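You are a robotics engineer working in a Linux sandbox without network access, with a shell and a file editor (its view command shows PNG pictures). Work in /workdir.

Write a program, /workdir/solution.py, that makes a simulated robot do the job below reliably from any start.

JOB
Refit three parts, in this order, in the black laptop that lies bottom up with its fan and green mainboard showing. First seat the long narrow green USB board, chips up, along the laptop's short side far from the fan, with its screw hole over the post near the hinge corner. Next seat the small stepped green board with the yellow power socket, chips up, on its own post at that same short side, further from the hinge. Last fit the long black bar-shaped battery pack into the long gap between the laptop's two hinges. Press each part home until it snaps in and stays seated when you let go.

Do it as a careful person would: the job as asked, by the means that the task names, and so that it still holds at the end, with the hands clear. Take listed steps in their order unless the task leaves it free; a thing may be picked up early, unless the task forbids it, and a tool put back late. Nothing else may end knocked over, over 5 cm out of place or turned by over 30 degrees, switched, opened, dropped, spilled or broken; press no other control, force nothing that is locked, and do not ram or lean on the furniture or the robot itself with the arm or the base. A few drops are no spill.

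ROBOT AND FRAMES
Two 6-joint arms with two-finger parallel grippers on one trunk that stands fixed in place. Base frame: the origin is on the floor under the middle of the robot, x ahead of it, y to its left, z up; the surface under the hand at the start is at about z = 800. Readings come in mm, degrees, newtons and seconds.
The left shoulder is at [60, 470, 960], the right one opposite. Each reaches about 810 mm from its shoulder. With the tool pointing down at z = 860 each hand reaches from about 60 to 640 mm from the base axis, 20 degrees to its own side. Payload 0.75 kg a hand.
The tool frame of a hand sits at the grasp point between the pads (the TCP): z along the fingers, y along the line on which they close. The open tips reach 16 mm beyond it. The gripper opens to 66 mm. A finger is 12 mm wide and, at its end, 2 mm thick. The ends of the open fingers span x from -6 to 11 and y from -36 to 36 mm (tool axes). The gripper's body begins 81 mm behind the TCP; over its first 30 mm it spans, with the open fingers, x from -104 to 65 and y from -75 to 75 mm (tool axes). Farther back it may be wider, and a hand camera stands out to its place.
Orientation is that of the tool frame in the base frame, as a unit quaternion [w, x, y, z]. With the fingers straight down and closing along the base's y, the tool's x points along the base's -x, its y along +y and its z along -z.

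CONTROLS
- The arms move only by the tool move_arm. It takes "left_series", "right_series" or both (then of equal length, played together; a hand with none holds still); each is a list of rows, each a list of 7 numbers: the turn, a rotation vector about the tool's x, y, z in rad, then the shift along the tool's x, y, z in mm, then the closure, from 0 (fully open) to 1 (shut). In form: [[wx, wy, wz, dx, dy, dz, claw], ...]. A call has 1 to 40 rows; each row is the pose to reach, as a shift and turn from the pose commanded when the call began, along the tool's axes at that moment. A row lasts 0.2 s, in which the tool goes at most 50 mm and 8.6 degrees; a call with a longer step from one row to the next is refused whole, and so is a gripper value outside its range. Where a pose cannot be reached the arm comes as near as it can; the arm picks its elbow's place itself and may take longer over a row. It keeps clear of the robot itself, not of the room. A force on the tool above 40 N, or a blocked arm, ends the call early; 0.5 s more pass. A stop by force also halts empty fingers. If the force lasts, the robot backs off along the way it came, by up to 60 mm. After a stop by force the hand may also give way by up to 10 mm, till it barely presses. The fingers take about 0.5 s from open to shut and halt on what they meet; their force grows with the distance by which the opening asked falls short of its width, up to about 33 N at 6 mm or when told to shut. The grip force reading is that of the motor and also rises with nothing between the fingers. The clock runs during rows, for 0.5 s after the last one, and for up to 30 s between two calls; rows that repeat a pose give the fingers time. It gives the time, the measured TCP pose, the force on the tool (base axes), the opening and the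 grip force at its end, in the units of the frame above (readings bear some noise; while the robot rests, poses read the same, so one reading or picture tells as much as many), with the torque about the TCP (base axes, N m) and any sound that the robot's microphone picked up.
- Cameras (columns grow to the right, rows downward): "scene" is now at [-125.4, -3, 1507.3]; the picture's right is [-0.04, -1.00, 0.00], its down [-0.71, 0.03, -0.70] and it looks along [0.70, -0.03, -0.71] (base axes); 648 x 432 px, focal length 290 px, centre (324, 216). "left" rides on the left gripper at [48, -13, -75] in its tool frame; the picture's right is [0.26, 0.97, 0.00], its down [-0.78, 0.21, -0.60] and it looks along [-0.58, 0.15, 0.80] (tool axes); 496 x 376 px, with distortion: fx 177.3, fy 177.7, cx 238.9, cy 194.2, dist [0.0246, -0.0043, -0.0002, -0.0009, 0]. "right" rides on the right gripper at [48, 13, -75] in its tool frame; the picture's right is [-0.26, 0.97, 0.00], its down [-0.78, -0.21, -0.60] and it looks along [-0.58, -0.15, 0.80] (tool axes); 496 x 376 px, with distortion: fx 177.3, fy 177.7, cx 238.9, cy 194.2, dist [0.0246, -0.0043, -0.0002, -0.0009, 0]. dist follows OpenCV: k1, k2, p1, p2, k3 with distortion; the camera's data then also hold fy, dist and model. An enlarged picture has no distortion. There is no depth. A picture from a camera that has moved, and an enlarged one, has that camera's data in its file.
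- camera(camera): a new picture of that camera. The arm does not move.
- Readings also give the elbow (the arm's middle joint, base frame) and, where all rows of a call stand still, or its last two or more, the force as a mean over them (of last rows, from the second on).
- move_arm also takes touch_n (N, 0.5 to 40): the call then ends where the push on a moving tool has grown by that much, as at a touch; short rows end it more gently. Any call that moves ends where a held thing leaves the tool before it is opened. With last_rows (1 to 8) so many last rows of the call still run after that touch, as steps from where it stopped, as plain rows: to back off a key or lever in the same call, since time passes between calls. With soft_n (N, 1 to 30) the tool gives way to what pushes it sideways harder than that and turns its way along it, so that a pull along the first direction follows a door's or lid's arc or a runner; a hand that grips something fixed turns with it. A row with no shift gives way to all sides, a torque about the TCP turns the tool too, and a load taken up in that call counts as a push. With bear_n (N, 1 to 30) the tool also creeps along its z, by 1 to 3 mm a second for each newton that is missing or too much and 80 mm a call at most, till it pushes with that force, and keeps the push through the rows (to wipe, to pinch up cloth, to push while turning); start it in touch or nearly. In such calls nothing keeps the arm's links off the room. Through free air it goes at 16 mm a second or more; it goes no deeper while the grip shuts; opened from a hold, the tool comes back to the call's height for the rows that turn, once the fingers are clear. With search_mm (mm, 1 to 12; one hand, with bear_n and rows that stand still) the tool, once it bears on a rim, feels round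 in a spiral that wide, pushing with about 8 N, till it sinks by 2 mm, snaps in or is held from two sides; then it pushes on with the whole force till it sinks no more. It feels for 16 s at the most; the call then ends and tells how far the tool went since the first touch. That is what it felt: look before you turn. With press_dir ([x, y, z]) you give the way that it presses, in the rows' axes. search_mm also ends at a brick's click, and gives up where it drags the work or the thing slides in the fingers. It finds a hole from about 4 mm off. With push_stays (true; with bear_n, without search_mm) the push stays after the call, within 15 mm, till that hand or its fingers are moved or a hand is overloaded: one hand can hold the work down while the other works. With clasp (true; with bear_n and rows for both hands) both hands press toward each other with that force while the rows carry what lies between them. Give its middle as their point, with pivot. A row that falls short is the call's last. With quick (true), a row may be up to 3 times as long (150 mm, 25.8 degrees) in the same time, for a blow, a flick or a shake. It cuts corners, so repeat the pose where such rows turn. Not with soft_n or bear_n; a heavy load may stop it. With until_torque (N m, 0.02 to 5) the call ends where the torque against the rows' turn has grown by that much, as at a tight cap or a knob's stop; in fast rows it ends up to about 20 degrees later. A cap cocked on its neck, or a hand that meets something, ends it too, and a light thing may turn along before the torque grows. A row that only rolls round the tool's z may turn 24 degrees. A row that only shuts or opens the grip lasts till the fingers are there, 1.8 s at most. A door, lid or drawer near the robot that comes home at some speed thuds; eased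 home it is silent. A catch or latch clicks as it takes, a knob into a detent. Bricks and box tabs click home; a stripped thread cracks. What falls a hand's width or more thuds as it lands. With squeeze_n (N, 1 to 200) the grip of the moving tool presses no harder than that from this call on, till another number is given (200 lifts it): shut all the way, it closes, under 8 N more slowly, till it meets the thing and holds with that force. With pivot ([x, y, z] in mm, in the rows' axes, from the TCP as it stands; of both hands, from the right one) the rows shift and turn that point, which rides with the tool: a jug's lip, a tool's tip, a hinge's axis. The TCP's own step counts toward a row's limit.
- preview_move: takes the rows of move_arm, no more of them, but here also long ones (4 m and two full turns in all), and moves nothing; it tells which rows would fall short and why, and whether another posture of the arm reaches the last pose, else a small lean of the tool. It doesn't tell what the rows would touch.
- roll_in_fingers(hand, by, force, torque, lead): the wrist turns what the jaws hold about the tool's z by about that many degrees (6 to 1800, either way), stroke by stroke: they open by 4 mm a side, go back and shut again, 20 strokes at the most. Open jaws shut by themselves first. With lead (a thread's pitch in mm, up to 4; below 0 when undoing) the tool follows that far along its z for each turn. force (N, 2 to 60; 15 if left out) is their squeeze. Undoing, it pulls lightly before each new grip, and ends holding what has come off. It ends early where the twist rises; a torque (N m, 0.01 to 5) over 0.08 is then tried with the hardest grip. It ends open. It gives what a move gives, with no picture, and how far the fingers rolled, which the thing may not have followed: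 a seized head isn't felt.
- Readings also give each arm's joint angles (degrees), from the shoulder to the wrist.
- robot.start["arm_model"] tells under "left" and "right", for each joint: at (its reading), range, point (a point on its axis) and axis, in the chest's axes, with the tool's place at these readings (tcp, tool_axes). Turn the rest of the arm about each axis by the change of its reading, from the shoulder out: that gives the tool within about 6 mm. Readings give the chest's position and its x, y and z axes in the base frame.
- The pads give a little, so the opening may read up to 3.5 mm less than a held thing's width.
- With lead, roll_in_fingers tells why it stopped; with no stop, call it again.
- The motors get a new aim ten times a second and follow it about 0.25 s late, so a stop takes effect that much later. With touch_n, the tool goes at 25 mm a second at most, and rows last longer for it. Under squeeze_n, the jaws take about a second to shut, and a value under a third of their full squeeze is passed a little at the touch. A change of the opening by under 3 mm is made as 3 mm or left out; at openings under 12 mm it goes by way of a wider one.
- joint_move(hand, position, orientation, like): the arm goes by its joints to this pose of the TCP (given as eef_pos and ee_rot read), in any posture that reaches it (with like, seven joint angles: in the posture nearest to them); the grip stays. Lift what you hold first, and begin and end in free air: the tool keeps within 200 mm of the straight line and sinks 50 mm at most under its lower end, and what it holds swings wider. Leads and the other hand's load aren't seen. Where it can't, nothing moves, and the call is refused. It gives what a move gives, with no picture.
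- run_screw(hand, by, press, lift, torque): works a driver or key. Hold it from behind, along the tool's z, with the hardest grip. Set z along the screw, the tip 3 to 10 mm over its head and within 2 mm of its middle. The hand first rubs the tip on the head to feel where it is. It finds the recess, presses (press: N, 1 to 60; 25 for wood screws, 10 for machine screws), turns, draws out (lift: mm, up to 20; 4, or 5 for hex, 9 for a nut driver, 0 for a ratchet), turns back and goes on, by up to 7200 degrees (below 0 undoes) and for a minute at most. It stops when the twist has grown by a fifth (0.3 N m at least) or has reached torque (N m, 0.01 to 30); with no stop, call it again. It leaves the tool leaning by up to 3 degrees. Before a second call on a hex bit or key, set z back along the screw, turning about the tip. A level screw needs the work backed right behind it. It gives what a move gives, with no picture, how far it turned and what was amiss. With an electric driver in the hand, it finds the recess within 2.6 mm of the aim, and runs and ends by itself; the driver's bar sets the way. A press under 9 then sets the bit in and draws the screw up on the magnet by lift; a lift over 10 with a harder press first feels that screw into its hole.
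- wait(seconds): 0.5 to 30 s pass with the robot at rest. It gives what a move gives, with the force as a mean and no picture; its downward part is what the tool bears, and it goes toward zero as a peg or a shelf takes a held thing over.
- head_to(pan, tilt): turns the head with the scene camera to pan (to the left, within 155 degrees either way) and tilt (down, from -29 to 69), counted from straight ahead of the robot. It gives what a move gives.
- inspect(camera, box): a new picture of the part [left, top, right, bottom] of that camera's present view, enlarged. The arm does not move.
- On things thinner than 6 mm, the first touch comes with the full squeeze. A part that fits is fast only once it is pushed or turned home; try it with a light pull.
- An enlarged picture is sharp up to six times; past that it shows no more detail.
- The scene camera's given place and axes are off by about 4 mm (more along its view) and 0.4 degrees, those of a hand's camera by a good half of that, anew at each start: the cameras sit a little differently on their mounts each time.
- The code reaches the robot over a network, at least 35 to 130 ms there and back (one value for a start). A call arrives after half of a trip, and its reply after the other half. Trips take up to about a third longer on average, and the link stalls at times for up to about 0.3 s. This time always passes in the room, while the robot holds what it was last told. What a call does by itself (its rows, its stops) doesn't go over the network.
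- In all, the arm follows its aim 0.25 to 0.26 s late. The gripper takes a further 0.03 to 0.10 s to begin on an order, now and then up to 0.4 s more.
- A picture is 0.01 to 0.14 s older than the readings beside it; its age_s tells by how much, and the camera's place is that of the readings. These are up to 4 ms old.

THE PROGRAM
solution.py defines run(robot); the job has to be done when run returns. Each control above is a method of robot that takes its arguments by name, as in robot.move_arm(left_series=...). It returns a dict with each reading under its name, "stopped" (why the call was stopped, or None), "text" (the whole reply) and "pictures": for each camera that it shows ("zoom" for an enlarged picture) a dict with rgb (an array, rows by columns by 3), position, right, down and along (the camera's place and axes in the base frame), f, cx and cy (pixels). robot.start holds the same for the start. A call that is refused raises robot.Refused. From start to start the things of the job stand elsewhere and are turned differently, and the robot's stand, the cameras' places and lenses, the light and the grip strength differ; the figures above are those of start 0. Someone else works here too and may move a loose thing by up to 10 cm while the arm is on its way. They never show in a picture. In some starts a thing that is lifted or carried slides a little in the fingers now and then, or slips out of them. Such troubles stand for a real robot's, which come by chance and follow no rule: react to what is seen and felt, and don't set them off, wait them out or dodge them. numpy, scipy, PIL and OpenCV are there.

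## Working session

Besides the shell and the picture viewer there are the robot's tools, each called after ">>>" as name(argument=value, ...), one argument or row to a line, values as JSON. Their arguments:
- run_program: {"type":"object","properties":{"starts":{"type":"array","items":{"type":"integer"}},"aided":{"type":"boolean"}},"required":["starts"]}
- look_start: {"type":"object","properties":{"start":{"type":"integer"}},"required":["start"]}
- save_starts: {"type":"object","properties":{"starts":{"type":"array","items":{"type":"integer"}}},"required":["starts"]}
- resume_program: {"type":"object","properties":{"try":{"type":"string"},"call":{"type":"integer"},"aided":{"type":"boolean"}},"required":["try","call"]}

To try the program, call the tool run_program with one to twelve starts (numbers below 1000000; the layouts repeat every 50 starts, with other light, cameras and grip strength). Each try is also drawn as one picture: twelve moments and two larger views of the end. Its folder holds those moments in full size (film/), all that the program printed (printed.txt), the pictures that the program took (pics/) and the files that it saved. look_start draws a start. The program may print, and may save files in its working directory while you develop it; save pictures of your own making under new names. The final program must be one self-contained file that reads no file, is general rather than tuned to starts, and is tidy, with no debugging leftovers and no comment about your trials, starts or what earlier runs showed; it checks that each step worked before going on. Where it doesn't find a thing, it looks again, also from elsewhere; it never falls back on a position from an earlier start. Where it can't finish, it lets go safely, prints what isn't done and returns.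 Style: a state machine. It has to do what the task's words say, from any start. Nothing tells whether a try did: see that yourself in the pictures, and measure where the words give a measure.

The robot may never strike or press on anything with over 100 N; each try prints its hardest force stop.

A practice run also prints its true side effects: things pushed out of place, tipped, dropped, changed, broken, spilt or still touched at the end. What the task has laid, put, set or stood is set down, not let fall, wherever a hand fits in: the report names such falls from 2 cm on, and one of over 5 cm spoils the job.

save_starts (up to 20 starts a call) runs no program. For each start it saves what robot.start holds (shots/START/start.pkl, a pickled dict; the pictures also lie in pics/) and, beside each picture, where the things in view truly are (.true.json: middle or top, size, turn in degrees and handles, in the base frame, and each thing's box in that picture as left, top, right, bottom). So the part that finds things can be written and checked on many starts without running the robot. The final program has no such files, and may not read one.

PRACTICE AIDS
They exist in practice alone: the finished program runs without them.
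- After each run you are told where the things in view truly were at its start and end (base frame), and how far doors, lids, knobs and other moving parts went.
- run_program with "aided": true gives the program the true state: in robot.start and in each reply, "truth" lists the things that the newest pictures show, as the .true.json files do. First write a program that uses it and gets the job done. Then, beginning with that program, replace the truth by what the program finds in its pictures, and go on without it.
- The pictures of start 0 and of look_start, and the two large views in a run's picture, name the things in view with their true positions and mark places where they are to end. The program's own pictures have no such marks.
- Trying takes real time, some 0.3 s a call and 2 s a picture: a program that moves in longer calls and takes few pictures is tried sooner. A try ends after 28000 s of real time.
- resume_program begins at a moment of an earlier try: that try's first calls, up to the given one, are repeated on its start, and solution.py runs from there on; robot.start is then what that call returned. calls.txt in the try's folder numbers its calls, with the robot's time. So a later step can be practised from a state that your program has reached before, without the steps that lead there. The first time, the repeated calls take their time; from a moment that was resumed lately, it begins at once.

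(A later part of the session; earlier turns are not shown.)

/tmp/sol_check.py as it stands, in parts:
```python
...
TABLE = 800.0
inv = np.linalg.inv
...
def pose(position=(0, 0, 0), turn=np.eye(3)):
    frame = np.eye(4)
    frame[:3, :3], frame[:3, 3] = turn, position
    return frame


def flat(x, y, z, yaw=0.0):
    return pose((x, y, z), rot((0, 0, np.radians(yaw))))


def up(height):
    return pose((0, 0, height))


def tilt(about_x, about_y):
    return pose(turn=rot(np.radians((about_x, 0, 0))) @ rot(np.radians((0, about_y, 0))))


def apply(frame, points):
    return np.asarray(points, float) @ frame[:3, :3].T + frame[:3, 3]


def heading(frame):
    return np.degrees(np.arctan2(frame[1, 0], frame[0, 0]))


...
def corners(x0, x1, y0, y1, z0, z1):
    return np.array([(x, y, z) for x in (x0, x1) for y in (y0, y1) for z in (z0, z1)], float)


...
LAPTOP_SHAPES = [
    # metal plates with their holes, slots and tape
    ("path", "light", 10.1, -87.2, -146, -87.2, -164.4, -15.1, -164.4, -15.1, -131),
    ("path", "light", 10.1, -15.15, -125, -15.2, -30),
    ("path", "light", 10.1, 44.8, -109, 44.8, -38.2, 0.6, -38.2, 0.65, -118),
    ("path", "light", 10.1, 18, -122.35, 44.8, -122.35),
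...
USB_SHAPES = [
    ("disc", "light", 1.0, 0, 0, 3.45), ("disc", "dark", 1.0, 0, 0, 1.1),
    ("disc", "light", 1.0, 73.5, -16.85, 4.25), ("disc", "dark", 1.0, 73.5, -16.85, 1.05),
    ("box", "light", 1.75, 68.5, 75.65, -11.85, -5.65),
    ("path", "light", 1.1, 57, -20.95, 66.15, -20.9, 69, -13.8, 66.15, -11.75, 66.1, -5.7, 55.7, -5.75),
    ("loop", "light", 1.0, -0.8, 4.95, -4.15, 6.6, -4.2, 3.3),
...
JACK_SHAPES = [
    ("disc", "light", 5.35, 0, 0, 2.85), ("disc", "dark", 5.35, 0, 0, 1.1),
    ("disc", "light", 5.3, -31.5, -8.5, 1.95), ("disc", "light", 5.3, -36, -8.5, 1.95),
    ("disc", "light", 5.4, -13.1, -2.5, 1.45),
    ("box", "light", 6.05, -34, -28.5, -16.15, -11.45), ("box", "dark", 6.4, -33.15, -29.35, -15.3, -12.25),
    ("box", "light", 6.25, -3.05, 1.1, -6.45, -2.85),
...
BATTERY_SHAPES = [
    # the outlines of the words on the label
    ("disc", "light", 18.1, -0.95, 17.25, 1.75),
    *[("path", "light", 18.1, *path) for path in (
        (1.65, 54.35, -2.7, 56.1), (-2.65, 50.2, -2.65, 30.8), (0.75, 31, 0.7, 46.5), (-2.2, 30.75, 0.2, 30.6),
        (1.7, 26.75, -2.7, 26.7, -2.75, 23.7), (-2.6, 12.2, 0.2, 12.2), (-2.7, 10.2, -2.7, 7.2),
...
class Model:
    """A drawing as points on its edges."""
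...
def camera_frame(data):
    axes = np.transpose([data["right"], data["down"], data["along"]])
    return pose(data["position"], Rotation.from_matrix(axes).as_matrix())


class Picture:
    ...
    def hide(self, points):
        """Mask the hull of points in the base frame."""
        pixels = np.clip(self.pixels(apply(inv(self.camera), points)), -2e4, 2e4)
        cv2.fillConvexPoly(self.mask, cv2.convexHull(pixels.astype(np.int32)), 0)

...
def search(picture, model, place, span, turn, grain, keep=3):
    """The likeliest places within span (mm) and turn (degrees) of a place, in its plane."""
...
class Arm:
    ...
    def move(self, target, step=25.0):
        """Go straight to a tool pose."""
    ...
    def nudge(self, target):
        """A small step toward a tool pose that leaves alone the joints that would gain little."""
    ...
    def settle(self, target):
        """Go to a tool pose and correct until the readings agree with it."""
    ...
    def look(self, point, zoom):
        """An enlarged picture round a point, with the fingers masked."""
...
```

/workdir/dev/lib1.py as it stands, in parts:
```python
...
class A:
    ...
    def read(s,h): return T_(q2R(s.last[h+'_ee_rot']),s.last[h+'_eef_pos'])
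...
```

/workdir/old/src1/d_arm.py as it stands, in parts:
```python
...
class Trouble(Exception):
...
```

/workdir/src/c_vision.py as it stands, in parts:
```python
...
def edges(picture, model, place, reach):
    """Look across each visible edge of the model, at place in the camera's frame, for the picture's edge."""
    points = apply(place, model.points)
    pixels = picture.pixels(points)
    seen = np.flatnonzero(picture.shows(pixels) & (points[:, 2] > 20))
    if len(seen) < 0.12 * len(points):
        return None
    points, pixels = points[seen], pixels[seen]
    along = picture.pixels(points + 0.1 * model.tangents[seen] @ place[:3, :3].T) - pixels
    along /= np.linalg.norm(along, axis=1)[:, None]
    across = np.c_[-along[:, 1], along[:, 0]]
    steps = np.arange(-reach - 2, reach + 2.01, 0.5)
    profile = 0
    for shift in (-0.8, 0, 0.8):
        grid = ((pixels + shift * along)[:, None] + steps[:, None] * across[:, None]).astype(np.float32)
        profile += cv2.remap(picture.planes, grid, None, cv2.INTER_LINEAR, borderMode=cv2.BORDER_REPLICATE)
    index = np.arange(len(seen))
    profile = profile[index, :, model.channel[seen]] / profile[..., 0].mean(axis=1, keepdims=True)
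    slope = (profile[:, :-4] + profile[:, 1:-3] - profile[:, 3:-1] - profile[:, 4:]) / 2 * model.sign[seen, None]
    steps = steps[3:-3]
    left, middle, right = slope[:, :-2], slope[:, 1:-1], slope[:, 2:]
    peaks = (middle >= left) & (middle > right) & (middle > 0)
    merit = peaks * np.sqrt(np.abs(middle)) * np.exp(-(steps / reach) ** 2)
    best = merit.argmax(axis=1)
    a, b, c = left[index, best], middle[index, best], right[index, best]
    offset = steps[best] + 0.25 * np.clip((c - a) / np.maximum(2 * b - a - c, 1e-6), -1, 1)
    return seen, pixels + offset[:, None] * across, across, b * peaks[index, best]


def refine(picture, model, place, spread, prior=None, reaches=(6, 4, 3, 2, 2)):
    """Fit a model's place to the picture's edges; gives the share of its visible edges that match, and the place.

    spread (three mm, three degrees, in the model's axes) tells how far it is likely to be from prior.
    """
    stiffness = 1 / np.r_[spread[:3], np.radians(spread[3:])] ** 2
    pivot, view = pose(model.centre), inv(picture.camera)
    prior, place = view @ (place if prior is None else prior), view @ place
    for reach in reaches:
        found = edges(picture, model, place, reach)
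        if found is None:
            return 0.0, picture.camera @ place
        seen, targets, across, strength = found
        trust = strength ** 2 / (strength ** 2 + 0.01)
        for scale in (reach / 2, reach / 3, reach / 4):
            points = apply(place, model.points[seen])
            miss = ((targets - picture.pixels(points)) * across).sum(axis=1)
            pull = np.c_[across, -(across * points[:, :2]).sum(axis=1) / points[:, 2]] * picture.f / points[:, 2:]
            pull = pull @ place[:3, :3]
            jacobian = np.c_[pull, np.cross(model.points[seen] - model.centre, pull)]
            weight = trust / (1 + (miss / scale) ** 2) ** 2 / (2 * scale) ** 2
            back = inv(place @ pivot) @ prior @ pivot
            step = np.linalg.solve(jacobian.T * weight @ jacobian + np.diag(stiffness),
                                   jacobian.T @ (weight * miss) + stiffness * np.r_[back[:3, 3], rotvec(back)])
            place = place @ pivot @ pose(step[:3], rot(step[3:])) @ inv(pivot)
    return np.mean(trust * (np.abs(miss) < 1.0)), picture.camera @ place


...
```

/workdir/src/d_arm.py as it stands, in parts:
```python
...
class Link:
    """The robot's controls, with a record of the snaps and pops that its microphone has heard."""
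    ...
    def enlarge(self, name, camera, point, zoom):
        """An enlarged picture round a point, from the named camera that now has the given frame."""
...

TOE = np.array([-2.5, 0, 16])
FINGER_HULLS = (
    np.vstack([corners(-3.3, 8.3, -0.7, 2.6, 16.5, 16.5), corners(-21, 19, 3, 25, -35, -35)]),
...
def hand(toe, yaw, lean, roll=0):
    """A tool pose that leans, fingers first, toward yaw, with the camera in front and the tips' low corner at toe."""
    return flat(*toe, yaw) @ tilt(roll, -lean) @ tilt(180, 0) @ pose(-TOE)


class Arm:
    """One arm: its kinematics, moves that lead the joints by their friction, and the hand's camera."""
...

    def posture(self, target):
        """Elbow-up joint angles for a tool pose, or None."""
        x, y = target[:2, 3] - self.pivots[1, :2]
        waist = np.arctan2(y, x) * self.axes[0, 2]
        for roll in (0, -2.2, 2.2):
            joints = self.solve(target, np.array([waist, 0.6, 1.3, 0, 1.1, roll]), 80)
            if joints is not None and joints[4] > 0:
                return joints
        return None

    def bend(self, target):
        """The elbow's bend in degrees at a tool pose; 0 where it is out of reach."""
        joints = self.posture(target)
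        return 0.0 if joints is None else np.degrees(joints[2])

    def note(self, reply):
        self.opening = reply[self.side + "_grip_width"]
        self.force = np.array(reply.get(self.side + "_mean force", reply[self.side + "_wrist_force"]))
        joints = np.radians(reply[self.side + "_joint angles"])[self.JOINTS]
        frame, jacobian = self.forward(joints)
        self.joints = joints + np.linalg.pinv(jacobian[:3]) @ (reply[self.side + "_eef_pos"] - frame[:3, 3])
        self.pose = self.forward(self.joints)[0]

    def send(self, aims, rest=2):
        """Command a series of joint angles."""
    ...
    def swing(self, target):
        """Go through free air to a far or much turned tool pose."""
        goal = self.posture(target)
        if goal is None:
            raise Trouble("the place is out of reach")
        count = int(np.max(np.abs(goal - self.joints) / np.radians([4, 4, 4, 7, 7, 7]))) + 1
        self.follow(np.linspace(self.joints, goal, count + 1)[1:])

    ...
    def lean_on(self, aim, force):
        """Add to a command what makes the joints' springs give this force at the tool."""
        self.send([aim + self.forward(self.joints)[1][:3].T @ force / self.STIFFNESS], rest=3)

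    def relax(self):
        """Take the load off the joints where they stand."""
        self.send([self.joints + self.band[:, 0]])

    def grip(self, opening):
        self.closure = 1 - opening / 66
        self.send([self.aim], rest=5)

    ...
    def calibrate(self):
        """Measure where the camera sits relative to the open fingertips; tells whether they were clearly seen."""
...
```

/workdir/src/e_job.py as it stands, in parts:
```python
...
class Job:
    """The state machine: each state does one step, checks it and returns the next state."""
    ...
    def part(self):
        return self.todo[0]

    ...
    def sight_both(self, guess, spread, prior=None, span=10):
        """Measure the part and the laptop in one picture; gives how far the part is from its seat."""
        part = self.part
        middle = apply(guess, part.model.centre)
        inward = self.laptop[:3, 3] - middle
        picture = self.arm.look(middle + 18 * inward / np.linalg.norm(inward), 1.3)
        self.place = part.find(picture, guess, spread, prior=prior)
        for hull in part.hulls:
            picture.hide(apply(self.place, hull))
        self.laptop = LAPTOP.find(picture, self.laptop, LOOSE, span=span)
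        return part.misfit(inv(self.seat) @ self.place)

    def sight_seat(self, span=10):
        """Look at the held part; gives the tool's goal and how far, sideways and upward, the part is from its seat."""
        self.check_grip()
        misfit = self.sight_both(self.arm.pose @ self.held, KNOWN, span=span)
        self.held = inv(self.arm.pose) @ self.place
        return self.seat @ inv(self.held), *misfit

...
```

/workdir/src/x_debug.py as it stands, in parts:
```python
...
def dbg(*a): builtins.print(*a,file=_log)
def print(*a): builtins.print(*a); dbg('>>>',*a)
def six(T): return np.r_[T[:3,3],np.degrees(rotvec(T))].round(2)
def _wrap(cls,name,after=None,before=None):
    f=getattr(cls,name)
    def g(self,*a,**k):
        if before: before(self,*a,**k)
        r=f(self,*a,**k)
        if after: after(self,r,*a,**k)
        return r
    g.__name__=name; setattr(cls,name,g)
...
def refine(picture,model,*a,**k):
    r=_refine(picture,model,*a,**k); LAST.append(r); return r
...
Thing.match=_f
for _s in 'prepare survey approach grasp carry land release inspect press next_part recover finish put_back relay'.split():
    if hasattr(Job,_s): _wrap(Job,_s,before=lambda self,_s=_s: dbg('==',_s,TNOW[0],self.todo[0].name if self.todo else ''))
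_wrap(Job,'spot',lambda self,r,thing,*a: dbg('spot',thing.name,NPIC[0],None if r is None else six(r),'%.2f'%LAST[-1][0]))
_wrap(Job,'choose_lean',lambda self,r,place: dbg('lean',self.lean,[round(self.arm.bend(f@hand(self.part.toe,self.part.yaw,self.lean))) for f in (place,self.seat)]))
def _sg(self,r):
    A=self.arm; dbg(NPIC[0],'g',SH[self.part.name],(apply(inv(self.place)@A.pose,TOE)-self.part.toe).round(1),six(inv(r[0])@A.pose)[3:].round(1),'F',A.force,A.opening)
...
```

```bash
cd /workdir && cp -r src old/src2 && python3 - <<'E'
import re
p='src/c_vision.py'; s=open(p).read()
s=s.replace("    if len(seen) < 0.12 * len(points):\n","    if len(seen) < 40:\n")
s=s.replace("return np.mean(trust * (np.abs(miss) < 1.0)), picture.camera @ place","return np.sum(trust * (np.abs(miss) < 1.0)) / (len(seen) + 5), picture.camera @ place")
open(p,'w').write(s)
p='src/e_job.py'; s=open(p).read()
s=s.replace("picture = self.arm.look(middle + 18 * inward / np.linalg.norm(inward), 1.3)","picture = self.arm.look(middle + 18 * inward / np.linalg.norm(inward), 1.3 if part.side == 'right' else 1.05)")
open(p,'w').write(s)
E
cat > src/exp5.py <<'E'

def _land(self):
    arm=self.arm
    for dx,dy in ((-3,0),(-2,0),(-1,0),(0,0),(-1.5,2),(-1.5,-2),(-1.5,3.5),(-1.5,-3.5),(1,0),(-5,0),(-8,0)):
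        dbg('--- probe',dx,dy)
        off=pose(self.laptop[:3,:3]@(dx,dy,0))
        for k in range(4):
            goal,a,h=self.sight_seat()
            arm.settle(off@up(11)@goal)
        for z in (8,6,4,2,0.5,-1,-2.5,-4):
            goal,a,h=self.sight_seat()
            if arm.force[2]>10 or self.snapped: break
            arm.nudge(off@up(z)@goal)
        else: self.sight_seat()
        if self.snapped: return None
        arm.move(up(12)@arm.pose,step=4)
    return None
Job.land=_land
def run(robot):
    j=Job(robot); j.todo=j.todo[2:]; j.run()
E
./mk src/x_debug.py src/exp5.py
```

```text
(no output)
```

>>> run_program(
  starts=[1],
)

```text
start 1: the program ran to its end; ended at 156 s after 171 calls; force stops 0; side effects: battery pack is still touched; picture: runs/020_start1/film.png
truly, at the start (base frame, mm): opened laptop middle [470.0, 110.0, 814.0], turned -87.0 degrees; cooling fan middle [431.0, 219.0, 814.0], turned to -0.0 degrees (shut 0.0, open 360.0); usb board middle [410.0, -99.0, 803.0], turned -90.0 degrees; laptop battery pack middle [283.0, 200.0, 809.0], turned -90.0 degrees; laptop lid middle [479.0, 110.0, 803.0], turned to -0.0 degrees (shut 0.0, open 135.0); clock battery middle [513.0, 276.0, 819.0], turned -87.0 degrees; black aerial lead middle [475.0, 11.0, 811.0]; grey aerial lead middle [481.0, 9.0, 811.0]; power jack board middle [528.0, -92.0, 803.0], turned -90.0 degrees; wireless card middle [612.0, -248.0, 801.0], turned -78.0 degrees
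truly, at the end (base frame, mm): opened laptop middle [470.0, 110.0, 814.0], turned -87.0 degrees; laptop battery pack middle [369.0, 105.0, 816.0], turned -87.0 degrees; laptop lid middle [478.0, 111.0, 803.0], turned to -0.0 degrees (shut 0.0, open 135.0); black aerial plug middle [480.0, 64.0, 811.0], turned -63.0 degrees; cooling fan middle [431.0, 220.0, 814.0], turned to -0.0 degrees (shut 0.0, open 360.0); grey aerial plug middle [488.0, 61.0, 811.0], turned -56.0 degrees; black aerial lead middle [475.0, 11.0, 811.0]; grey aerial lead middle [481.0, 9.0, 811.0]; usb board middle [410.0, -99.0, 803.0], turned -90.0 degrees; clock battery middle [513.0, 277.0, 819.0], turned -87.0 degrees; power jack board middle [528.0, -92.0, 803.0], turned -90.0 degrees; wireless card middle [612.0, -248.0, 801.0], turned -78.0 degrees; red tester screwdriver middle [750.0, -338.0, 811.0], turned -123.0 degrees
truly, parts that move: cooling fan turns from 0 (shut) to 360 (open) degrees: -0 at the start, -0 to -0 on the way, -0 at the end; laptop lid turns from 0 (shut) to 135 (open) degrees: -0 at the start, -0 to -0 on the way, -0 at the end
Not done: battery pack
```

```bash
cd /workdir && ./lg 020 1 "probe" | cut -c1-120
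```

```text
--- probe -3 0
16 s 0.86 0.91 [5.3 3.9 24.3] [0.4 2.6 -1.2] mis 6.6 toe [-0.1 -4.9 8.3] F [-9.66 9.1 -0.23] 18.7
17 s 0.85 0.90 [-2.5 -0.9 11.4] [0.3 -0 -0] mis 2.7 toe [-0.1 -4.9 8.3] F [3.26 -4.16 -3.61] 18.7
18 s 0.85 0.90 [-2.8 -0.3 11.3] [0.4 0.2 -0.1] mis 2.8 toe [-0.1 -4.9 8.3] F [1.56 -1.98 -4.49] 18.7
19 s 0.85 0.90 [-2.8 -0.3 11.3] [0.3 0.3 -0.1] mis 2.8 toe [-0.1 -4.9 8.3] F [1.56 -1.98 -4.49] 18.7
20 s 0.85 0.90 [-2.8 -0.3 11.3] [0.4 0.4 -0.1] mis 2.8 toe [-0.1 -4.9 8.3] F [1.56 -1.98 -4.49] 18.7
21 s 0.85 0.90 [-3.2 0.2 7.9] [0.6 0.7 -0.2] mis 3.2 toe [-0.1 -4.9 8.4] F [-3.3 2.97 2.56] 18.7
22 s 0.85 0.89 [-3.7 1.2 5.5] [0.4 0.6 0.1] mis 3.9 toe [-0 -4.9 8.4] F [6.27 -5.98 -1.7] 18.7
23 s 0.85 0.90 [-2.6 -0.4 4.4] [-0.1 0.6 0.3] mis 2.6 toe [-0.1 -4.9 8.3] F [-6.03 4.82 2.88] 18.7
24 s 0.85 0.90 [-2.8 -0.7 4.1] [-0.2 0.8 0.1] mis 2.9 toe [-0.1 -4.9 8.3] F [-4.49 3.31 4.51] 18.7
25 s 0.85 0.89 [-2.4 -0.9 2.4] [0.3 0.6 0.2] mis 2.6 toe [-0.1 -4.9 8.2] F [-2.23 4.54 5.83] 18.7
26 s 0.85 0.90 [-2.5 -0.8 1.6] [0.2 0.8 0.3] mis 2.7 toe [-0.1 -4.9 8.2] F [-2.36 3.46 6.43] 18.7
27 s 0.86 0.89 [-2.5 -1.1 1.3] [0.2 0.8 0.1] mis 2.8 toe [-0.1 -4.9 8.2] F [-4.27 4.36 8.55] 18.7
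28 s 0.85 0.90 [-2.1 -1.5 1.4] [0 -0.3 0.1] mis 2.6 toe [-0.2 -5 7.9] F [7.64 -6.71 6.18] 18.7
--- probe -2 0
29 s 0.85 0.91 [-3.4 -0.2 9.6] [0.5 -0 -0.6] mis 3.4 toe [-0.2 -5 8] F [0.71 -1.22 -12.08] 18.7
30 s 0.86 0.90 [-1.6 -0.4 10.7] [-0.1 0.3 -0.2] mis 1.6 toe [-0.1 -5 8] F [1.33 -2.07 -2.83] 18.7
31 s 0.86 0.90 [-1.6 -0.4 10.7] [-0.1 0.5 -0.2] mis 1.6 toe [-0.1 -5 8.1] F [1.33 -2.07 -2.83] 18.7
32 s 0.86 0.89 [-1.6 -0.4 10.6] [-0.1 0.5 -0.2] mis 1.7 toe [-0.1 -5 8.1] F [1.33 -2.07 -2.83] 18.7
33 s 0.86 0.90 [-1.6 -0.4 10.7] [-0.1 0.7 -0.2] mis 1.7 toe [-0.1 -5 8.1] F [1.33 -2.07 -2.83] 18.7
34 s 0.86 0.89 [-3 0.7 5.8] [0.6 0.9 -0.3] mis 3.1 toe [-0 -5.1 8] F [-4.24 5.81 2.16] 18.7
35 s 0.85 0.90 [-1.5 0 6.2] [0.5 0.6 -0.2] mis 1.5 toe [-0 -5 8.1] F [-0.53 0.57 -1.66] 18.7
36 s 0.85 0.90 [-1.1 0.6 4.4] [0.2 0.4 0.2] mis 1.3 toe [-0 -5.1 8] F [6.09 -5.42 -1.35] 18.7
37 s 0.85 0.90 [-0.7 0.1 2.4] [0.2 0.1 0] mis 0.7 toe [-0 -5 8.1] F [-1.55 3.39 4] 18.7
38 s 0.85 0.90 [-0.4 -0.6 1.8] [-0.1 0.4 0.3] mis 0.7 toe [-0 -5 8] F [-0.78 4.47 7.04] 18.7
39 s 0.85 0.90 [-0.5 -0.5 1.5] [0.1 0.4 0.5] mis 1.0 toe [0 -5.1 8] F [-0.45 5.76 8.65] 18.7
40 s 0.85 0.90 [-0.4 -0.7 1.4] [0.1 0.4 0.4] mis 0.9 toe [0 -5 8] F [0.3 5.71 11.79] 18.7
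--- probe -1 0
41 s 0.85 0.91 [-2.4 -1.5 11.8] [0.3 0.4 -0] mis 2.9 toe [0 -5 8] F [2.05 -1.71 -11.31] 18.9
42 s 0.85 0.91 [-1.7 -0.1 11.3] [0.6 0.1 -0.3] mis 1.7 toe [0 -5 8] F [0.62 -0.08 -2.76] 18.7
43 s 0.85 0.91 [-0.9 0.1 11.6] [0.5 0.2 -0.2] mis 1.0 toe [0.1 -5.1 8] F [-2.5 1.33 -2.15] 18.7
44 s 0.85 0.91 [-1 0.1 11.6] [0.4 0.3 -0.2] mis 1.0 toe [0.1 -5 7.9] F [-2.5 1.33 -2.15] 18.7
45 s 0.85 0.91 [-1 0.1 11.5] [0.5 0.3 -0.2] mis 1.0 toe [0.1 -5.1 8] F [-2.5 1.33 -2.15] 18.7
46 s 0.85 0.91 [-0.6 -0.2 6.1] [0.7 0.5 -0.2] mis 0.6 toe [0.1 -5 8] F [0.04 0.28 3.67] 18.7
47 s 0.85 0.91 [-1.3 0.6 5.8] [0.8 0.7 -0.5] mis 1.6 toe [0.1 -5 7.9] F [-1.25 1.64 -2.11] 18.7
48 s 0.85 0.90 [-0.8 0.2 3.3] [0.1 0.2 0.1] mis 0.8 toe [0.1 -5.1 8] F [6.85 -5.57 -0.4] 18.7
49 s 0.85 0.90 [-0.8 -0.2 3.1] [-0.1 0.3 -0] mis 0.8 toe [0.1 -5 8] F [-1.36 1.71 5.42] 18.7
50 s 0.85 0.90 [-0.8 -0.1 2.2] [-0.2 0.6 0.2] mis 0.8 toe [0.2 -5.1 8] F [-4.11 4.78 6.61] 18.7
51 s 0.85 0.90 [-0.5 -0.6 1.5] [0 0.5 0.2] mis 0.7 toe [0.2 -5 7.9] F [-2.1 5.1 8.96] 18.9
52 s 0.85 0.90 [-0.3 -0.7 1.4] [0 0.5 0.2] mis 0.7 toe [0.2 -5.1 7.9] F [-4.29 6.6 11.05] 18.9
--- probe 0 0
53 s 0.85 0.91 [-1.1 -0 9.4] [0.5 0.4 -0.2] mis 1.1 toe [0.2 -5.1 7.9] F [0.79 -0.01 -11.97] 18.9
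54 s 0.85 0.91 [0.1 0.1 11.2] [0.3 0.4 0.1] mis 0.3 toe [0.2 -5.1 7.9] F [0.15 -0.54 -1.77] 18.9
55 s 0.85 0.91 [0.1 0.2 11.2] [0.4 0.5 0.1] mis 0.3 toe [0.2 -5.1 7.9] F [0.15 -0.54 -1.77] 18.9
56 s 0.85 0.92 [0.1 0.2 11.2] [0.3 0.5 0.1] mis 0.3 toe [0.3 -5.1 7.9] F [0.15 -0.54 -1.77] 18.9
57 s 0.85 0.91 [0.1 0.2 11.2] [0.3 0.6 0.1] mis 0.3 toe [0.3 -5.1 7.9] F [0.15 -0.54 -1.77] 18.9
58 s 0.85 0.91 [-0.1 -0.1 6.4] [0.5 0.9 0.1] mis 0.2 toe [0.3 -5.1 7.9] F [-1.03 2.21 3.48] 18.9
59 s 0.85 0.91 [-0.2 0.9 6.1] [0.8 0.9 -0.4] mis 0.9 toe [0.3 -5.1 7.9] F [-4 3.03 -3.17] 18.9
60 s 0.85 0.91 [-0.3 0.4 4.1] [0.4 0.3 -0.1] mis 0.5 toe [0.3 -5 7.9] F [6.8 -5.34 0.01] 18.9
61 s 0.85 0.91 [-0.4 -0.1 2] [0.3 0.6 0.3] mis 0.6 toe [0.3 -5 7.9] F [-6.26 6.5 6.18] 18.9
62 s 0.85 0.89 [-0.2 -0.7 1.5] [0.1 0.5 0.1] mis 0.7 toe [0.3 -5 7.9] F [-1.98 2.98 9.38] 18.9
63 s 0.85 0.90 [-0.2 -0.8 1.4] [0.1 0.6 0.1] mis 0.8 toe [0.3 -5.1 7.9] F [-3.83 5.75 12.06] 18.9
--- probe -1.5 2
64 s 0.85 0.92 [0.4 -0.4 11.7] [0.1 0.2 -0.1] mis 0.6 toe [0.3 -5.1 7.9] F [0.96 -0.99 -12.12] 18.9
65 s 0.85 0.91 [-1.8 1.7 10.9] [0.8 0.8 -0.3] mis 2.5 toe [0.4 -5.1 7.9] F [0.51 0.57 -2.4] 18.9
66 s 0.85 0.91 [-1.6 2 11.1] [0.6 1 -0.4] mis 2.6 toe [0.4 -5.1 7.9] F [4.09 -3.93 -1.65] 18.9
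67 s 0.84 0.91 [-1.3 1.5 11.2] [0.3 0.8 -0.5] mis 2.0 toe [0.4 -5 7.9] F [4.43 -3.69 -1.49] 18.9
68 s 0.85 0.91 [-2 1.9 10.4] [0.6 0.8 -0.1] mis 2.7 toe [0.4 -5.1 7.9] F [-0.27 0.11 -2.73] 18.9
69 s 0.85 0.90 [-2.7 2.9 6.7] [0.1 0.2 0.2] mis 4.0 toe [0.4 -5.1 7.9] F [6.31 -6.41 -1.49] 18.9
70 s 0.85 0.90 [-1.9 1.3 5.6] [-0.4 0.2 0.3] mis 2.3 toe [0.4 -5.1 7.9] F [-4.13 4.86 5.29] 18.9
71 s 0.85 0.90 [-1.7 1.6 5.3] [-0.2 0.2 0.6] mis 2.3 toe [0.4 -5.1 7.9] F [-5.61 6.11 5.07] 18.9
72 s 0.85 0.90 [-1.6 1.6 4.1] [-0.1 0.3 0.6] mis 2.2 toe [0.4 -5.1 7.9] F [-6.22 6.96 6.68] 18.9
73 s 0.85 0.91 [-0.9 0.3 2.3] [-0 0.2 0.3] mis 1.0 toe [0.4 -5.1 7.9] F [-6.55 6.95 5.92] 18.9
74 s 0.84 0.90 [-0.8 0.3 1.7] [0.2 0.2 0.3] mis 0.9 toe [0.4 -5 7.9] F [-7.37 6.95 5.87] 18.9
75 s 0.85 0.91 [-0.4 -0.4 1.4] [0.2 0.2 0.1] mis 0.6 toe [0.5 -5 7.9] F [-10.13 10.34 9.85] 18.9
 !! 155.2 move_arm ['heard: snap'] snap None
76 s 0.85 0.90 [-0.2 -0.1 0.2] [0.2 0.2 0] mis 0.2 toe [0.3 -5.1 7.7] F [0.22 2.02 14.3] 19.2
>>> Not done: bat
```

```bash
cd /workdir && cat > src/e_job.py <<'E'


# ---------------------------------------------------------------- the things

class Thing:
    """Something that the cameras can recognise by its drawing."""

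    SURE, LEAST = 0.6, 0.45

    def __init__(self, name, shapes, spacing):
        self.name, self.grain = name, 0.7 * spacing
        self.model, self.sketch = Model(shapes, spacing), Model(shapes, 3 * spacing)

    def match(self, picture, guess, spread, prior=None, span=10, turn=8):
        """The share of its edges that a picture confirms, and its place; the search widens while that is poor."""
        share, place = refine(picture, self.model, guess, spread, prior)
        toward = picture.camera[:3, 3] - apply(guess, self.model.centre)
        for height in (0, 7, -7):
            if share > self.SURE:
                break
            start = pose(toward * height / max(toward[2], 50)) @ guess
            for option in search(picture, self.sketch, start, span, turn, self.grain):
                fit = refine(picture, self.model, option, LOOSE, reaches=(10, 8, 6, 4, 3, 2, 2))
                share, place = max((share, place), fit, key=lambda entry: entry[0])
        return share, place

    def find(self, picture, guess, spread, **search_options):
        share, place = self.match(picture, guess, spread, **search_options)
        if share < self.LEAST:
            raise Trouble(f"the {self.name} is not where it was")
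        return place


class Part(Thing):
    """A thing to be fitted, and how to handle it."""

    def __init__(self, name, shapes, spacing, *, seat, hulls, toe, yaw, lean, opening, width, spot, push, zoom):
        super().__init__(name, shapes, spacing)
        self.seat = seat                                    # its frame in the laptop
        self.hulls = [corners(*hull) for hull in hulls]     # boxes round it, the body first
        self.toe, self.yaw, self.lean = toe, yaw, lean      # where and how the fingers take it
        self.opening, self.width = opening, width           # the grip before and after shutting
        self.spot = spot                                    # where a fingertip can press it
        self.push = push                                    # the hardest push through the grip, in N
        self.zoom = zoom                                    # of a picture that shows it with enough of the laptop

    def misfit(self, error):
        """How far, sideways and upward, it is from its seat at this error."""
        shifts = apply(error, self.hulls[0]) - self.hulls[0]
        centre = shifts.mean(axis=0)
        return max(np.hypot(*centre[:2]), 0.6 * np.hypot(*shifts[:, :2].T).max()), centre[2]


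LOOSE, KNOWN = (8, 8, 8, 5, 5, 5), (3, 3, 2, 1.5, 1.5, 3)
LAPTOP = Thing("laptop", LAPTOP_SHAPES, 2)
LAPTOP_SIZE, LAPTOP_FLOOR, LAPTOP_TOP = np.array([118, 170]), 12, 18
PARTS = [
    # The USB board is held at one end and would only swivel under a push through the grip.
    Part("USB board", USB_SHAPES, 1, seat=flat(-78.15, -142.35, 12.7), hulls=[(-33, 80, -28, 9, 0, 5)],
         toe=(-9, -19.4, 2.6), yaw=0, lean=35, opening=23, width=13, spot=(28, -10, 1), push=0, zoom=1.3),
    Part("power socket board", JACK_SHAPES, 0.7, seat=flat(40.75, -143.85, 10.3), hulls=[(-40, 5, -25, 5, 0, 6)],
         toe=(-29.5, -13.7, 2.2), yaw=0, lean=35, opening=30, width=19.4, spot=(-22, -10, 5.3), push=16, zoom=1.3),
    # The battery is lowered a little off the wall of its gap.
    Part("battery pack", BATTERY_SHAPES, 1, seat=flat(-109, -0.3, 7.2),
         hulls=[(-10, 10, -114, 114, 0, 18), (0, 26, 1, 25, 4, 12)],
         toe=(0, -5, 8), yaw=-90, lean=25, opening=36, width=18.5, spot=(0, 0, 18), push=25, zoom=1.05),
]


# ---------------------------------------------------------------- the job

class Job:
    """The state machine: each state does one step, checks it and returns the next state."""

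    PARKS = {"left": (430, 380, 1040), "right": (430, -330, 1040)}
    VIEWS = ((480, -170), (450, 170))
    ATTEMPTS = 10           # setbacks borne for one part
    TOUCH = 9               # N; an upward force reading beyond the joints' friction
    EASY, STRAINED = 50, 33  # the elbow's bend in degrees

    def __init__(self, robot):
        self.link = Link(robot)
        self.arms = {side: Arm(self.link, side) for side in self.PARKS}
        self.arm = self.arms["right"]
        self.todo = list(PARTS)
        self.surveyed = {}      # rough places of the things
        self.laptop = None      # places of the laptop and the present part by the working hand's camera
        self.place = None
        self.grasp_pose = None  # the tool in the part's frame, as planned
        self.held = None        # the part in the tool's frame, while it is gripped
        self.berth = None       # where on the table the part can be laid down
        self.relayed = False    # whether it is on its way to the other hand
        self.pressed = False
        self.setbacks = 0

    @property
    def part(self):
        return self.todo[0]

    @property
    def seat(self):
        return self.laptop @ self.part.seat

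    @property
    def snapped(self):
        return self.link.sounds[-1:] == ["snap"]

    def run(self):
        state = self.prepare
        while state:
            try:
                state = state()
            except Trouble as trouble:
                print(f"{state.__name__}: {trouble}")
                self.setbacks += 1
                state = self.recover if self.setbacks < self.ATTEMPTS + 5 else None
        print("Not done: " + ", ".join(part.name for part in self.todo) if self.todo else "All three parts are seated.")

    # ---- states

    def prepare(self):
        """Take both hands out of the head camera's way and measure their cameras."""
        for arm in self.arms.values():
            for lean in (55, 65, 45):
                self.park(arm, lean)
                if arm.calibrate():
                    break
        return self.survey

    def survey(self):
        """Find the laptop and the parts with the head camera."""
        self.link("head_to", pan=(0, 12, -12)[self.setbacks % 3], tilt=50)
        camera = camera_frame(self.link("camera", camera="scene")["pictures"]["scene"])

        def look(point, zoom):
            return self.link.enlarge("scene", camera, point, zoom)

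        for thing in (LAPTOP, *self.todo):
            stops = [(500, 30, 2)] if thing is LAPTOP else [(*stop, 5) for stop in self.last_seen(thing)]
            stops += [(*view, 3) for view in self.VIEWS]
            if not any(self.spot(thing, look, *stop) for stop in stops):
                if thing is LAPTOP:
                    raise Trouble("the laptop is not in sight")
                if thing is self.part:
                    return self.seek
        return self.plan

    def seek(self):
        """Look for the part from close by, with the hands' cameras."""
        laptop = self.surveyed[LAPTOP]
        for x, y in (*self.last_seen(self.part), (laptop @ self.part.seat)[:2, 3], *self.VIEWS):
            views = [(arm, flat(x, y, TABLE + 130, arm.bearing((x, y))) @ hand((-60, 0, 0), 0, 35))
                     for arm in self.arms.values()]
            arm, view = max(views, key=lambda option: option[0].bend(option[1]))
            self.change_to(arm)
            arm.swing(view)
            arm.grip(66)
            if self.spot(self.part, lambda point, zoom: arm.look(point, zoom / 3), x, y, 4.5):
                return self.plan
        raise Trouble(f"the {self.part.name} is not in sight")

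    def plan(self):
        """Choose the arm and its lean; where no arm reaches both the part and its seat, choose a place between."""
        if self.part not in self.surveyed:
            return self.recover
        self.laptop, self.place = self.surveyed[LAPTOP], self.surveyed[self.part]
        ease, arm, self.grasp_pose = self.choose_grasp(self.place, self.seat)
        self.relayed, self.pressed = False, False
        if ease < self.STRAINED:
            for x in (-90, -40, 10):
                berth = self.laptop @ flat(x, -LAPTOP_SIZE[1] - 30, 0)
                first, second = self.choose_grasp(self.place, berth), self.choose_grasp(berth, self.seat)
                if min(first[0], second[0]) > ease + 5:
                    ease, (_, arm, self.grasp_pose) = min(first[0], second[0]), first
                    self.berth, self.relayed = berth, True
        if not ease:
            raise Trouble(f"the {self.part.name} is out of reach")
        self.change_to(arm)
        return self.approach

    def approach(self):
        """Bring the hand over the part and find it with the hand's camera."""
        arm, part = self.arm, self.part
        grasp = self.place @ self.grasp_pose
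        arm.swing(arm.above(grasp, 110))
        arm.move(arm.above(grasp, 55))
        arm.grip(part.opening)
        picture = arm.look(apply(self.place, part.model.centre), 1.4)
        self.place = part.find(picture, self.place, LOOSE, span=45, turn=15)
        return self.grasp

    def grasp(self):
        """Lower the open fingers round the part and shut them."""
        arm, part = self.arm, self.part
        self.steer(self.sight_grasp, clear=8, tolerance=1.6, heights=(-0.9, 0.9))
        arm.grip(0)
        if abs(arm.opening - part.width) > 2.6:
            raise Trouble(f"the fingers missed the {part.name}")
        self.sight_grasp()
        self.held = inv(arm.pose) @ self.place
        if not self.relayed and (self.berth is None or not self.over_laptop(apply(self.place, part.model.centre))):
            self.berth = self.place
        return self.lay_down if self.relayed else self.carry

    def carry(self):
        """Bring the part over its seat."""
        self.transport(self.seat)
        return self.land

    def land(self):
        """Lower the part on to its seat and, if it bears that, push it home through the grip."""
        for _ in range(3):
            self.steer(self.sight_seat, clear=7, tolerance=0.8, heights=(-5, 1.8))
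            if not self.part.push or self.push(self.part.push):
                break
            self.arm.move(self.arm.above(self.arm.pose, 8), step=4)
        else:
            self.steer(self.sight_seat, clear=7, tolerance=0.8, heights=(-5, 1.8))
        return self.release

    def release(self):
        """Let go and rise."""
        arm = self.arm
        self.place, self.held = arm.pose @ self.held, None
        arm.grip(arm.opening + 7)
        arm.move(arm.above(arm.pose, 25), step=6)
        return self.inspect

    def inspect(self):
        """With the hand off the part, decide whether it is done, needs a press or has to be laid anew."""
        self.arm.grip(self.part.opening + 10)
        self.surveyed[self.part] = self.place
        across, height = self.sight_lying()
        if self.snapped and across < 3 and height < 3:
            return self.next_part
        if across < 2.5 and height < 4 and not self.pressed:
            return self.press
        raise Trouble(f"the {self.part.name} has not snapped in")

    def press(self):
        """Press the part home with the shut fingertips."""
        arm, part = self.arm, self.part
        self.pressed = True
        tips = [hand(part.spot, part.yaw + turn, lean) for turn in (0, 20, -20, 40, -40) for lean in (part.lean, 40)]
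        tip = max(tips, key=lambda option: min(self.ease(arm, self.place @ option), self.EASY + 10))
        arm.settle(up(15) @ self.place @ tip)
        self.sight_lying()
        arm.grip(0)
        arm.settle(up(6) @ self.place @ tip)
        for height in (3, 0, -2):
            if arm.force[2] < self.TOUCH and not self.snapped:
                arm.nudge(up(height) @ self.place @ tip)
        self.push(25)
        arm.move(arm.above(arm.pose, 25), step=6)
        return self.inspect

    def next_part(self):
        self.todo.pop(0)
        self.link.sounds.clear()
        self.setbacks, self.berth = 0, None
        self.arm.move(self.arm.above(self.arm.pose, 60))
        return self.plan if self.todo else self.finish

    def lay_down(self):
        """Set the held part down on the table."""
        arm = self.arm
        self.transport(self.berth)
        goal = self.berth @ inv(self.held)
        for height in range(12, -16, -2):
            if height > 8:
                arm.settle(up(height) @ goal)
            elif arm.force[2] < self.TOUCH:
                arm.nudge(up(height) @ goal)
        self.surveyed[self.part], self.held = arm.pose @ self.held, None
        return self.recover

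    def recover(self):
        """Get the hand free and look at everything anew."""
        arm = self.arm
        if self.held is not None:
            if arm.opening > self.part.width - 4 and self.setbacks < self.ATTEMPTS + 2:
                return self.release if self.snapped else self.lay_down
            self.surveyed[self.part], self.held = arm.pose @ self.held, None
        self.withdraw(arm)
        return self.survey if self.todo and self.setbacks < self.ATTEMPTS else self.finish

    def finish(self):
        """Take the hands clear."""
        for arm in self.arms.values():
            self.withdraw(arm)

    # ---- moves that the states share

    def park(self, arm, lean=55):
        arm.swing(flat(*self.PARKS[arm.side], 180) @ tilt(180, -lean))

    def withdraw(self, arm):
        """Take a hand from wherever it is to its parking place."""
        if arm.pose[2, 3] < TABLE + 60:
            arm.grip(arm.opening + 7)
            arm.move(arm.above(arm.pose, 30), step=8)
        if arm.pose[2, 3] < TABLE + 120:
            arm.move(arm.above(arm.pose, 60))
        self.park(arm)

    def change_to(self, arm):
        if arm is not self.arm:
            self.withdraw(self.arm)
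            self.arm = arm

    def transport(self, place):
        """Lift the held part just clear of the laptop and bring it, level, over a place."""
        arm, part = self.arm, self.part
        now = arm.pose @ self.held
        base = LAPTOP_FLOOR if self.over_laptop(apply(now, part.model.centre)) else 0
        lift = LAPTOP_TOP + 17 - (base if self.place is None or True else 0)
        arm.move(arm.above(arm.pose, lift), step=8)
        self.check_grip()
        now = arm.pose @ self.held
        over = flat(0, 0, 0, heading(place) - heading(now)) @ now
        over[:3, 3] = (*place[:2, 3], now[2, 3])
        arm.move(over @ inv(self.held), step=20)
        self.check_grip()

    def steer(self, sight, clear, tolerance, heights):
        """Come down on the goal that sight measures; below the height clear, only while in line with it."""
        arm = self.arm
        for count in range(30):
            goal, across, height = sight(first=not count)
            slack = 1 + count / 20
            touching = height < clear and arm.force[2] > self.TOUCH
            down = heights[0] * slack < height < heights[1] * slack + (1 if touching else 0)
            if self.snapped or down and across < tolerance * slack:
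                return
            if height > clear + 14:
                arm.settle(up(clear + 8) @ goal)
            elif height > clear + 3 or across > 3 * tolerance or touching:
                arm.settle(up(clear) @ goal)
            elif across > tolerance * slack:
                arm.nudge(up(max(height, 3.5)) @ goal)
            else:
                arm.nudge(up(max(height - 3, 0)) @ goal)
        raise Trouble("the hand does not come down where it should")

    def push(self, force):
        """Press down ever harder until the part snaps in, then ease off; tells whether it did."""
        arm, aim, down = self.arm, self.arm.aim, -self.laptop[:3, 2]
        for newtons in range(4, force + 1, 3):
            if self.snapped or np.linalg.norm(arm.force) > 33:
                break
            arm.lean_on(aim, newtons * down)
        arm.lean_on(aim, 2 * down)
        return self.snapped

    # ---- choices and checks

    def over_laptop(self, point, margin=0):
        return np.all(np.abs(apply(inv(self.surveyed[LAPTOP]), point)[:2]) < LAPTOP_SIZE + margin)

    def ease(self, arm, tool):
        """The elbow's bend at a tool pose; 0 where it is out of reach or the gripper's body would touch."""
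        heel = apply(tool, HEEL)
        return arm.bend(tool) * (heel[2] > TABLE + 4 + LAPTOP_TOP * self.over_laptop(heel, 10))

    def choose_grasp(self, start, end):
        """The ease, arm and grasp that best take the part from one place to another."""
        part, options = self.part, []
        for arm in self.arms.values():
            for lean in (15, 25, 30, 35, 38, 41):
                grasp = hand(part.toe, part.yaw, lean)
                ease = min(self.ease(arm, place @ grasp) for place in (start, end))
                options.append(((min(ease, self.EASY), -abs(lean - part.lean), ease), arm, grasp))
        merit, arm, grasp = max(options, key=lambda option: option[0])
        return merit[0], arm, grasp

    def check_grip(self):
        if self.arm.opening < self.part.width - 4:
            raise Trouble(f"the {self.part.name} has slipped out")

    # ---- looks

    def last_seen(self, thing):
        return [apply(self.surveyed[thing], thing.model.centre)[:2]] if thing in self.surveyed else []

    def spot(self, thing, look, x, y, zoom):
        """Search the view round x, y for a thing and note its place; tells whether it is there."""
        whole = thing is LAPTOP
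        view = look((x, y, TABLE), zoom)
        for option in search(view, thing.sketch, flat(x, y, TABLE), 850 / zoom, 180, 3 if whole else 1.5):
            picture = look(apply(option, thing.model.centre), 4 if whole else 6)
            share, place = thing.match(picture, option, LOOSE, span=6)
            if share > thing.SURE:
                eye, centre = picture.camera[:3, 3], apply(place, thing.model.centre)
                height = TABLE + thing.model.centre[2] + (0 if whole else LAPTOP_FLOOR * self.over_laptop(centre))
                centre = eye + (centre - eye) * (height - eye[2]) / (centre - eye)[2]
                self.surveyed[thing] = flat(*centre, heading(place)) @ pose(-thing.model.centre)
                return True
        return False

    def sight_grasp(self, first=False):
        """Look at the part; gives the tool's goal and how far, sideways and upward, the fingers are from it."""
        arm, part = self.arm, self.part
        self.place = part.find(arm.look(apply(self.place, part.model.centre), 1.6), self.place, KNOWN)
        miss = apply(inv(self.place) @ arm.pose, TOE) - part.toe
        return self.place @ self.grasp_pose, np.hypot(*miss[:2]), miss[2]

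    def sight_both(self, guess, prior=None, span=10):
        """Measure the part and the laptop in one picture; gives how far the part is from its seat."""
        part = self.part
        middle = apply(guess, part.model.centre)
        inward = self.laptop[:3, 3] - middle
        picture = self.arm.look(middle + 18 * inward / np.linalg.norm(inward), part.zoom)
        self.place = part.find(picture, guess, KNOWN, prior=prior)
        for hull in part.hulls:
            picture.hide(apply(self.place, hull))
        self.laptop = LAPTOP.find(picture, self.laptop, LOOSE, span=span)
        return part.misfit(inv(self.seat) @ self.place)

    def sight_seat(self, first=False):
        """Look at the held part; gives the tool's goal and how far, sideways and upward, the part is from its seat."""
        self.check_grip()
        misfit = self.sight_both(self.arm.pose @ self.held, span=45 if first else 10)
        self.held = inv(self.arm.pose) @ self.place
        return self.seat @ inv(self.held), *misfit

    def sight_lying(self):
        return self.sight_both(self.place, prior=self.seat)


def run(robot):
    Job(robot).run()
E
python3 - <<'E'
p='/workdir/src/d_arm.py'; s=open(p).read()
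s=s.replace("TOE = np.array([-2.5, 0, 16])\n","TOE = np.array([-2.5, 0, 16])       # the fingertips' low corner, in tool axes\nHEEL = np.array([-104, 0, -81])     # that of the gripper's body\n")
s=s.replace('''        x, y = target[:2, 3] - self.pivots[1, :2]
        waist = np.arctan2(y, x) * self.axes[0, 2]
''','''        waist = np.radians(self.bearing(target[:2, 3])) * self.axes[0, 2]
''')
s=s.replace('''    def posture(self, target):''','''    def bearing(self, point):
        """The direction from the shoulder to a point, in degrees."""
        x, y = point - self.pivots[1, :2]
        return np.degrees(np.arctan2(y, x))

    def posture(self, target):''')
s=s.replace('''    def note(self, reply):''','''    def above(self, target, height):
        """A tool pose that much higher, and nearer to the shoulder as far as the reach asks for it."""
        turn, least = np.radians(self.bearing(target[:2, 3])), min(self.bend(target) - 2, 45)
        for back in (0, 0.15, 0.3, 0.6):
            higher = pose(height * np.array([-back * np.cos(turn), -back * np.sin(turn), 1])) @ target
            if self.bend(higher) > max(least, 0):
                break
        return higher

    def note(self, reply):''')
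s=s.replace('''    def relax(self):
        """Take the load off the joints where they stand."""
        self.send([self.joints + self.band[:, 0]])

''','')
s=s.replace("self.closure = 1 - opening / 66","self.closure = max(1 - opening / 66, 0)")
open(p,'w').write(s)
E
```

```text
(no output)
```

```bash
cd /workdir && python3 - <<'E'
p='/workdir/src/e_job.py'; s=open(p).read()
s=s.replace('''        now = arm.pose @ self.held
        base = LAPTOP_FLOOR if self.over_laptop(apply(now, part.model.centre)) else 0
        lift = LAPTOP_TOP + 17 - (base if self.place is None or True else 0)
        arm.move(arm.above(arm.pose, lift), step=8)
''','''        lowest = apply(arm.pose @ self.held, part.hulls[0])[:, 2].min()
        arm.move(arm.above(arm.pose, max(self.table + LAPTOP_TOP + 14 - lowest, 0)), step=8)
''')
s=s.replace('''"""Lift the held part just clear of the laptop and bring it, level, over a place."""''','''"""Lift the held part just clear of the laptop and bring it over a place."""''')
s=s.replace('''        if not self.relayed and (self.berth is None or not self.over_laptop(apply(self.place, part.model.centre))):
            self.berth = self.place
''','''        centre = apply(self.place, part.model.centre)
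        self.table = centre[2] - part.model.centre[2] - LAPTOP_FLOOR * self.over_laptop(centre)
        if self.berth is None or not (self.relayed or self.over_laptop(centre, 20)):
            self.berth = self.place
''')
s=s.replace('''        goal = self.berth @ inv(self.held)
        for height in range(12, -16, -2):
            if height > 8:
                arm.settle(up(height) @ goal)
            elif arm.force[2] < self.TOUCH:
                arm.nudge(up(height) @ goal)
''','''        goal = flat(*self.berth[:2, 3], self.table, heading(self.berth)) @ inv(self.held)
        arm.settle(up(10) @ goal)
        for height in range(6, -16, -2):
            if arm.force[2] < self.TOUCH:
                arm.nudge(up(height) @ goal)
''')
s=s.replace('''        self.laptop = None      # places of the laptop and the present part by the working hand's camera
        self.place = None
''','''        self.laptop = None      # the laptop, the present part and the table's height by the working hand's camera
        self.place = None
        self.table = TABLE
''')
open(p,'w').write(s)
p='/workdir/src/x_debug.py'; s=open(p).read()
s=s.replace("finish put_back relay'","finish lay_down seek plan'")
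s=s.replace("""lambda self,r,thing,*a: dbg('spot',thing.name,NPIC[0],None if r is None else six(r),'%.2f'%LAST[-1][0]))""","""lambda self,r,thing,*a: dbg('spot',thing.name,NPIC[0],six(self.surveyed[thing]) if r else None,'%.2f'%LAST[-1][0]))""")
i=s.index("_wrap(Job,'choose_lean'"); j=s.index('\n',i)
s=s[:i]+"""_wrap(Job,'plan',lambda self,r: self.grasp_pose is not None and dbg('plan',self.arm.side,'lean %d'%round(np.degrees(np.arccos(-self.grasp_pose[2,2]))),self.relayed,[round(self.arm.bend(f@self.grasp_pose)) for f in (self.place,self.seat)]))"""+s[j:]
s=s.replace("def _sg(self,r):","def _sg(self,r,**k):")
open(p,'w').write(s)
E
./mk src/x_debug.py
```

```text
(no output)
```

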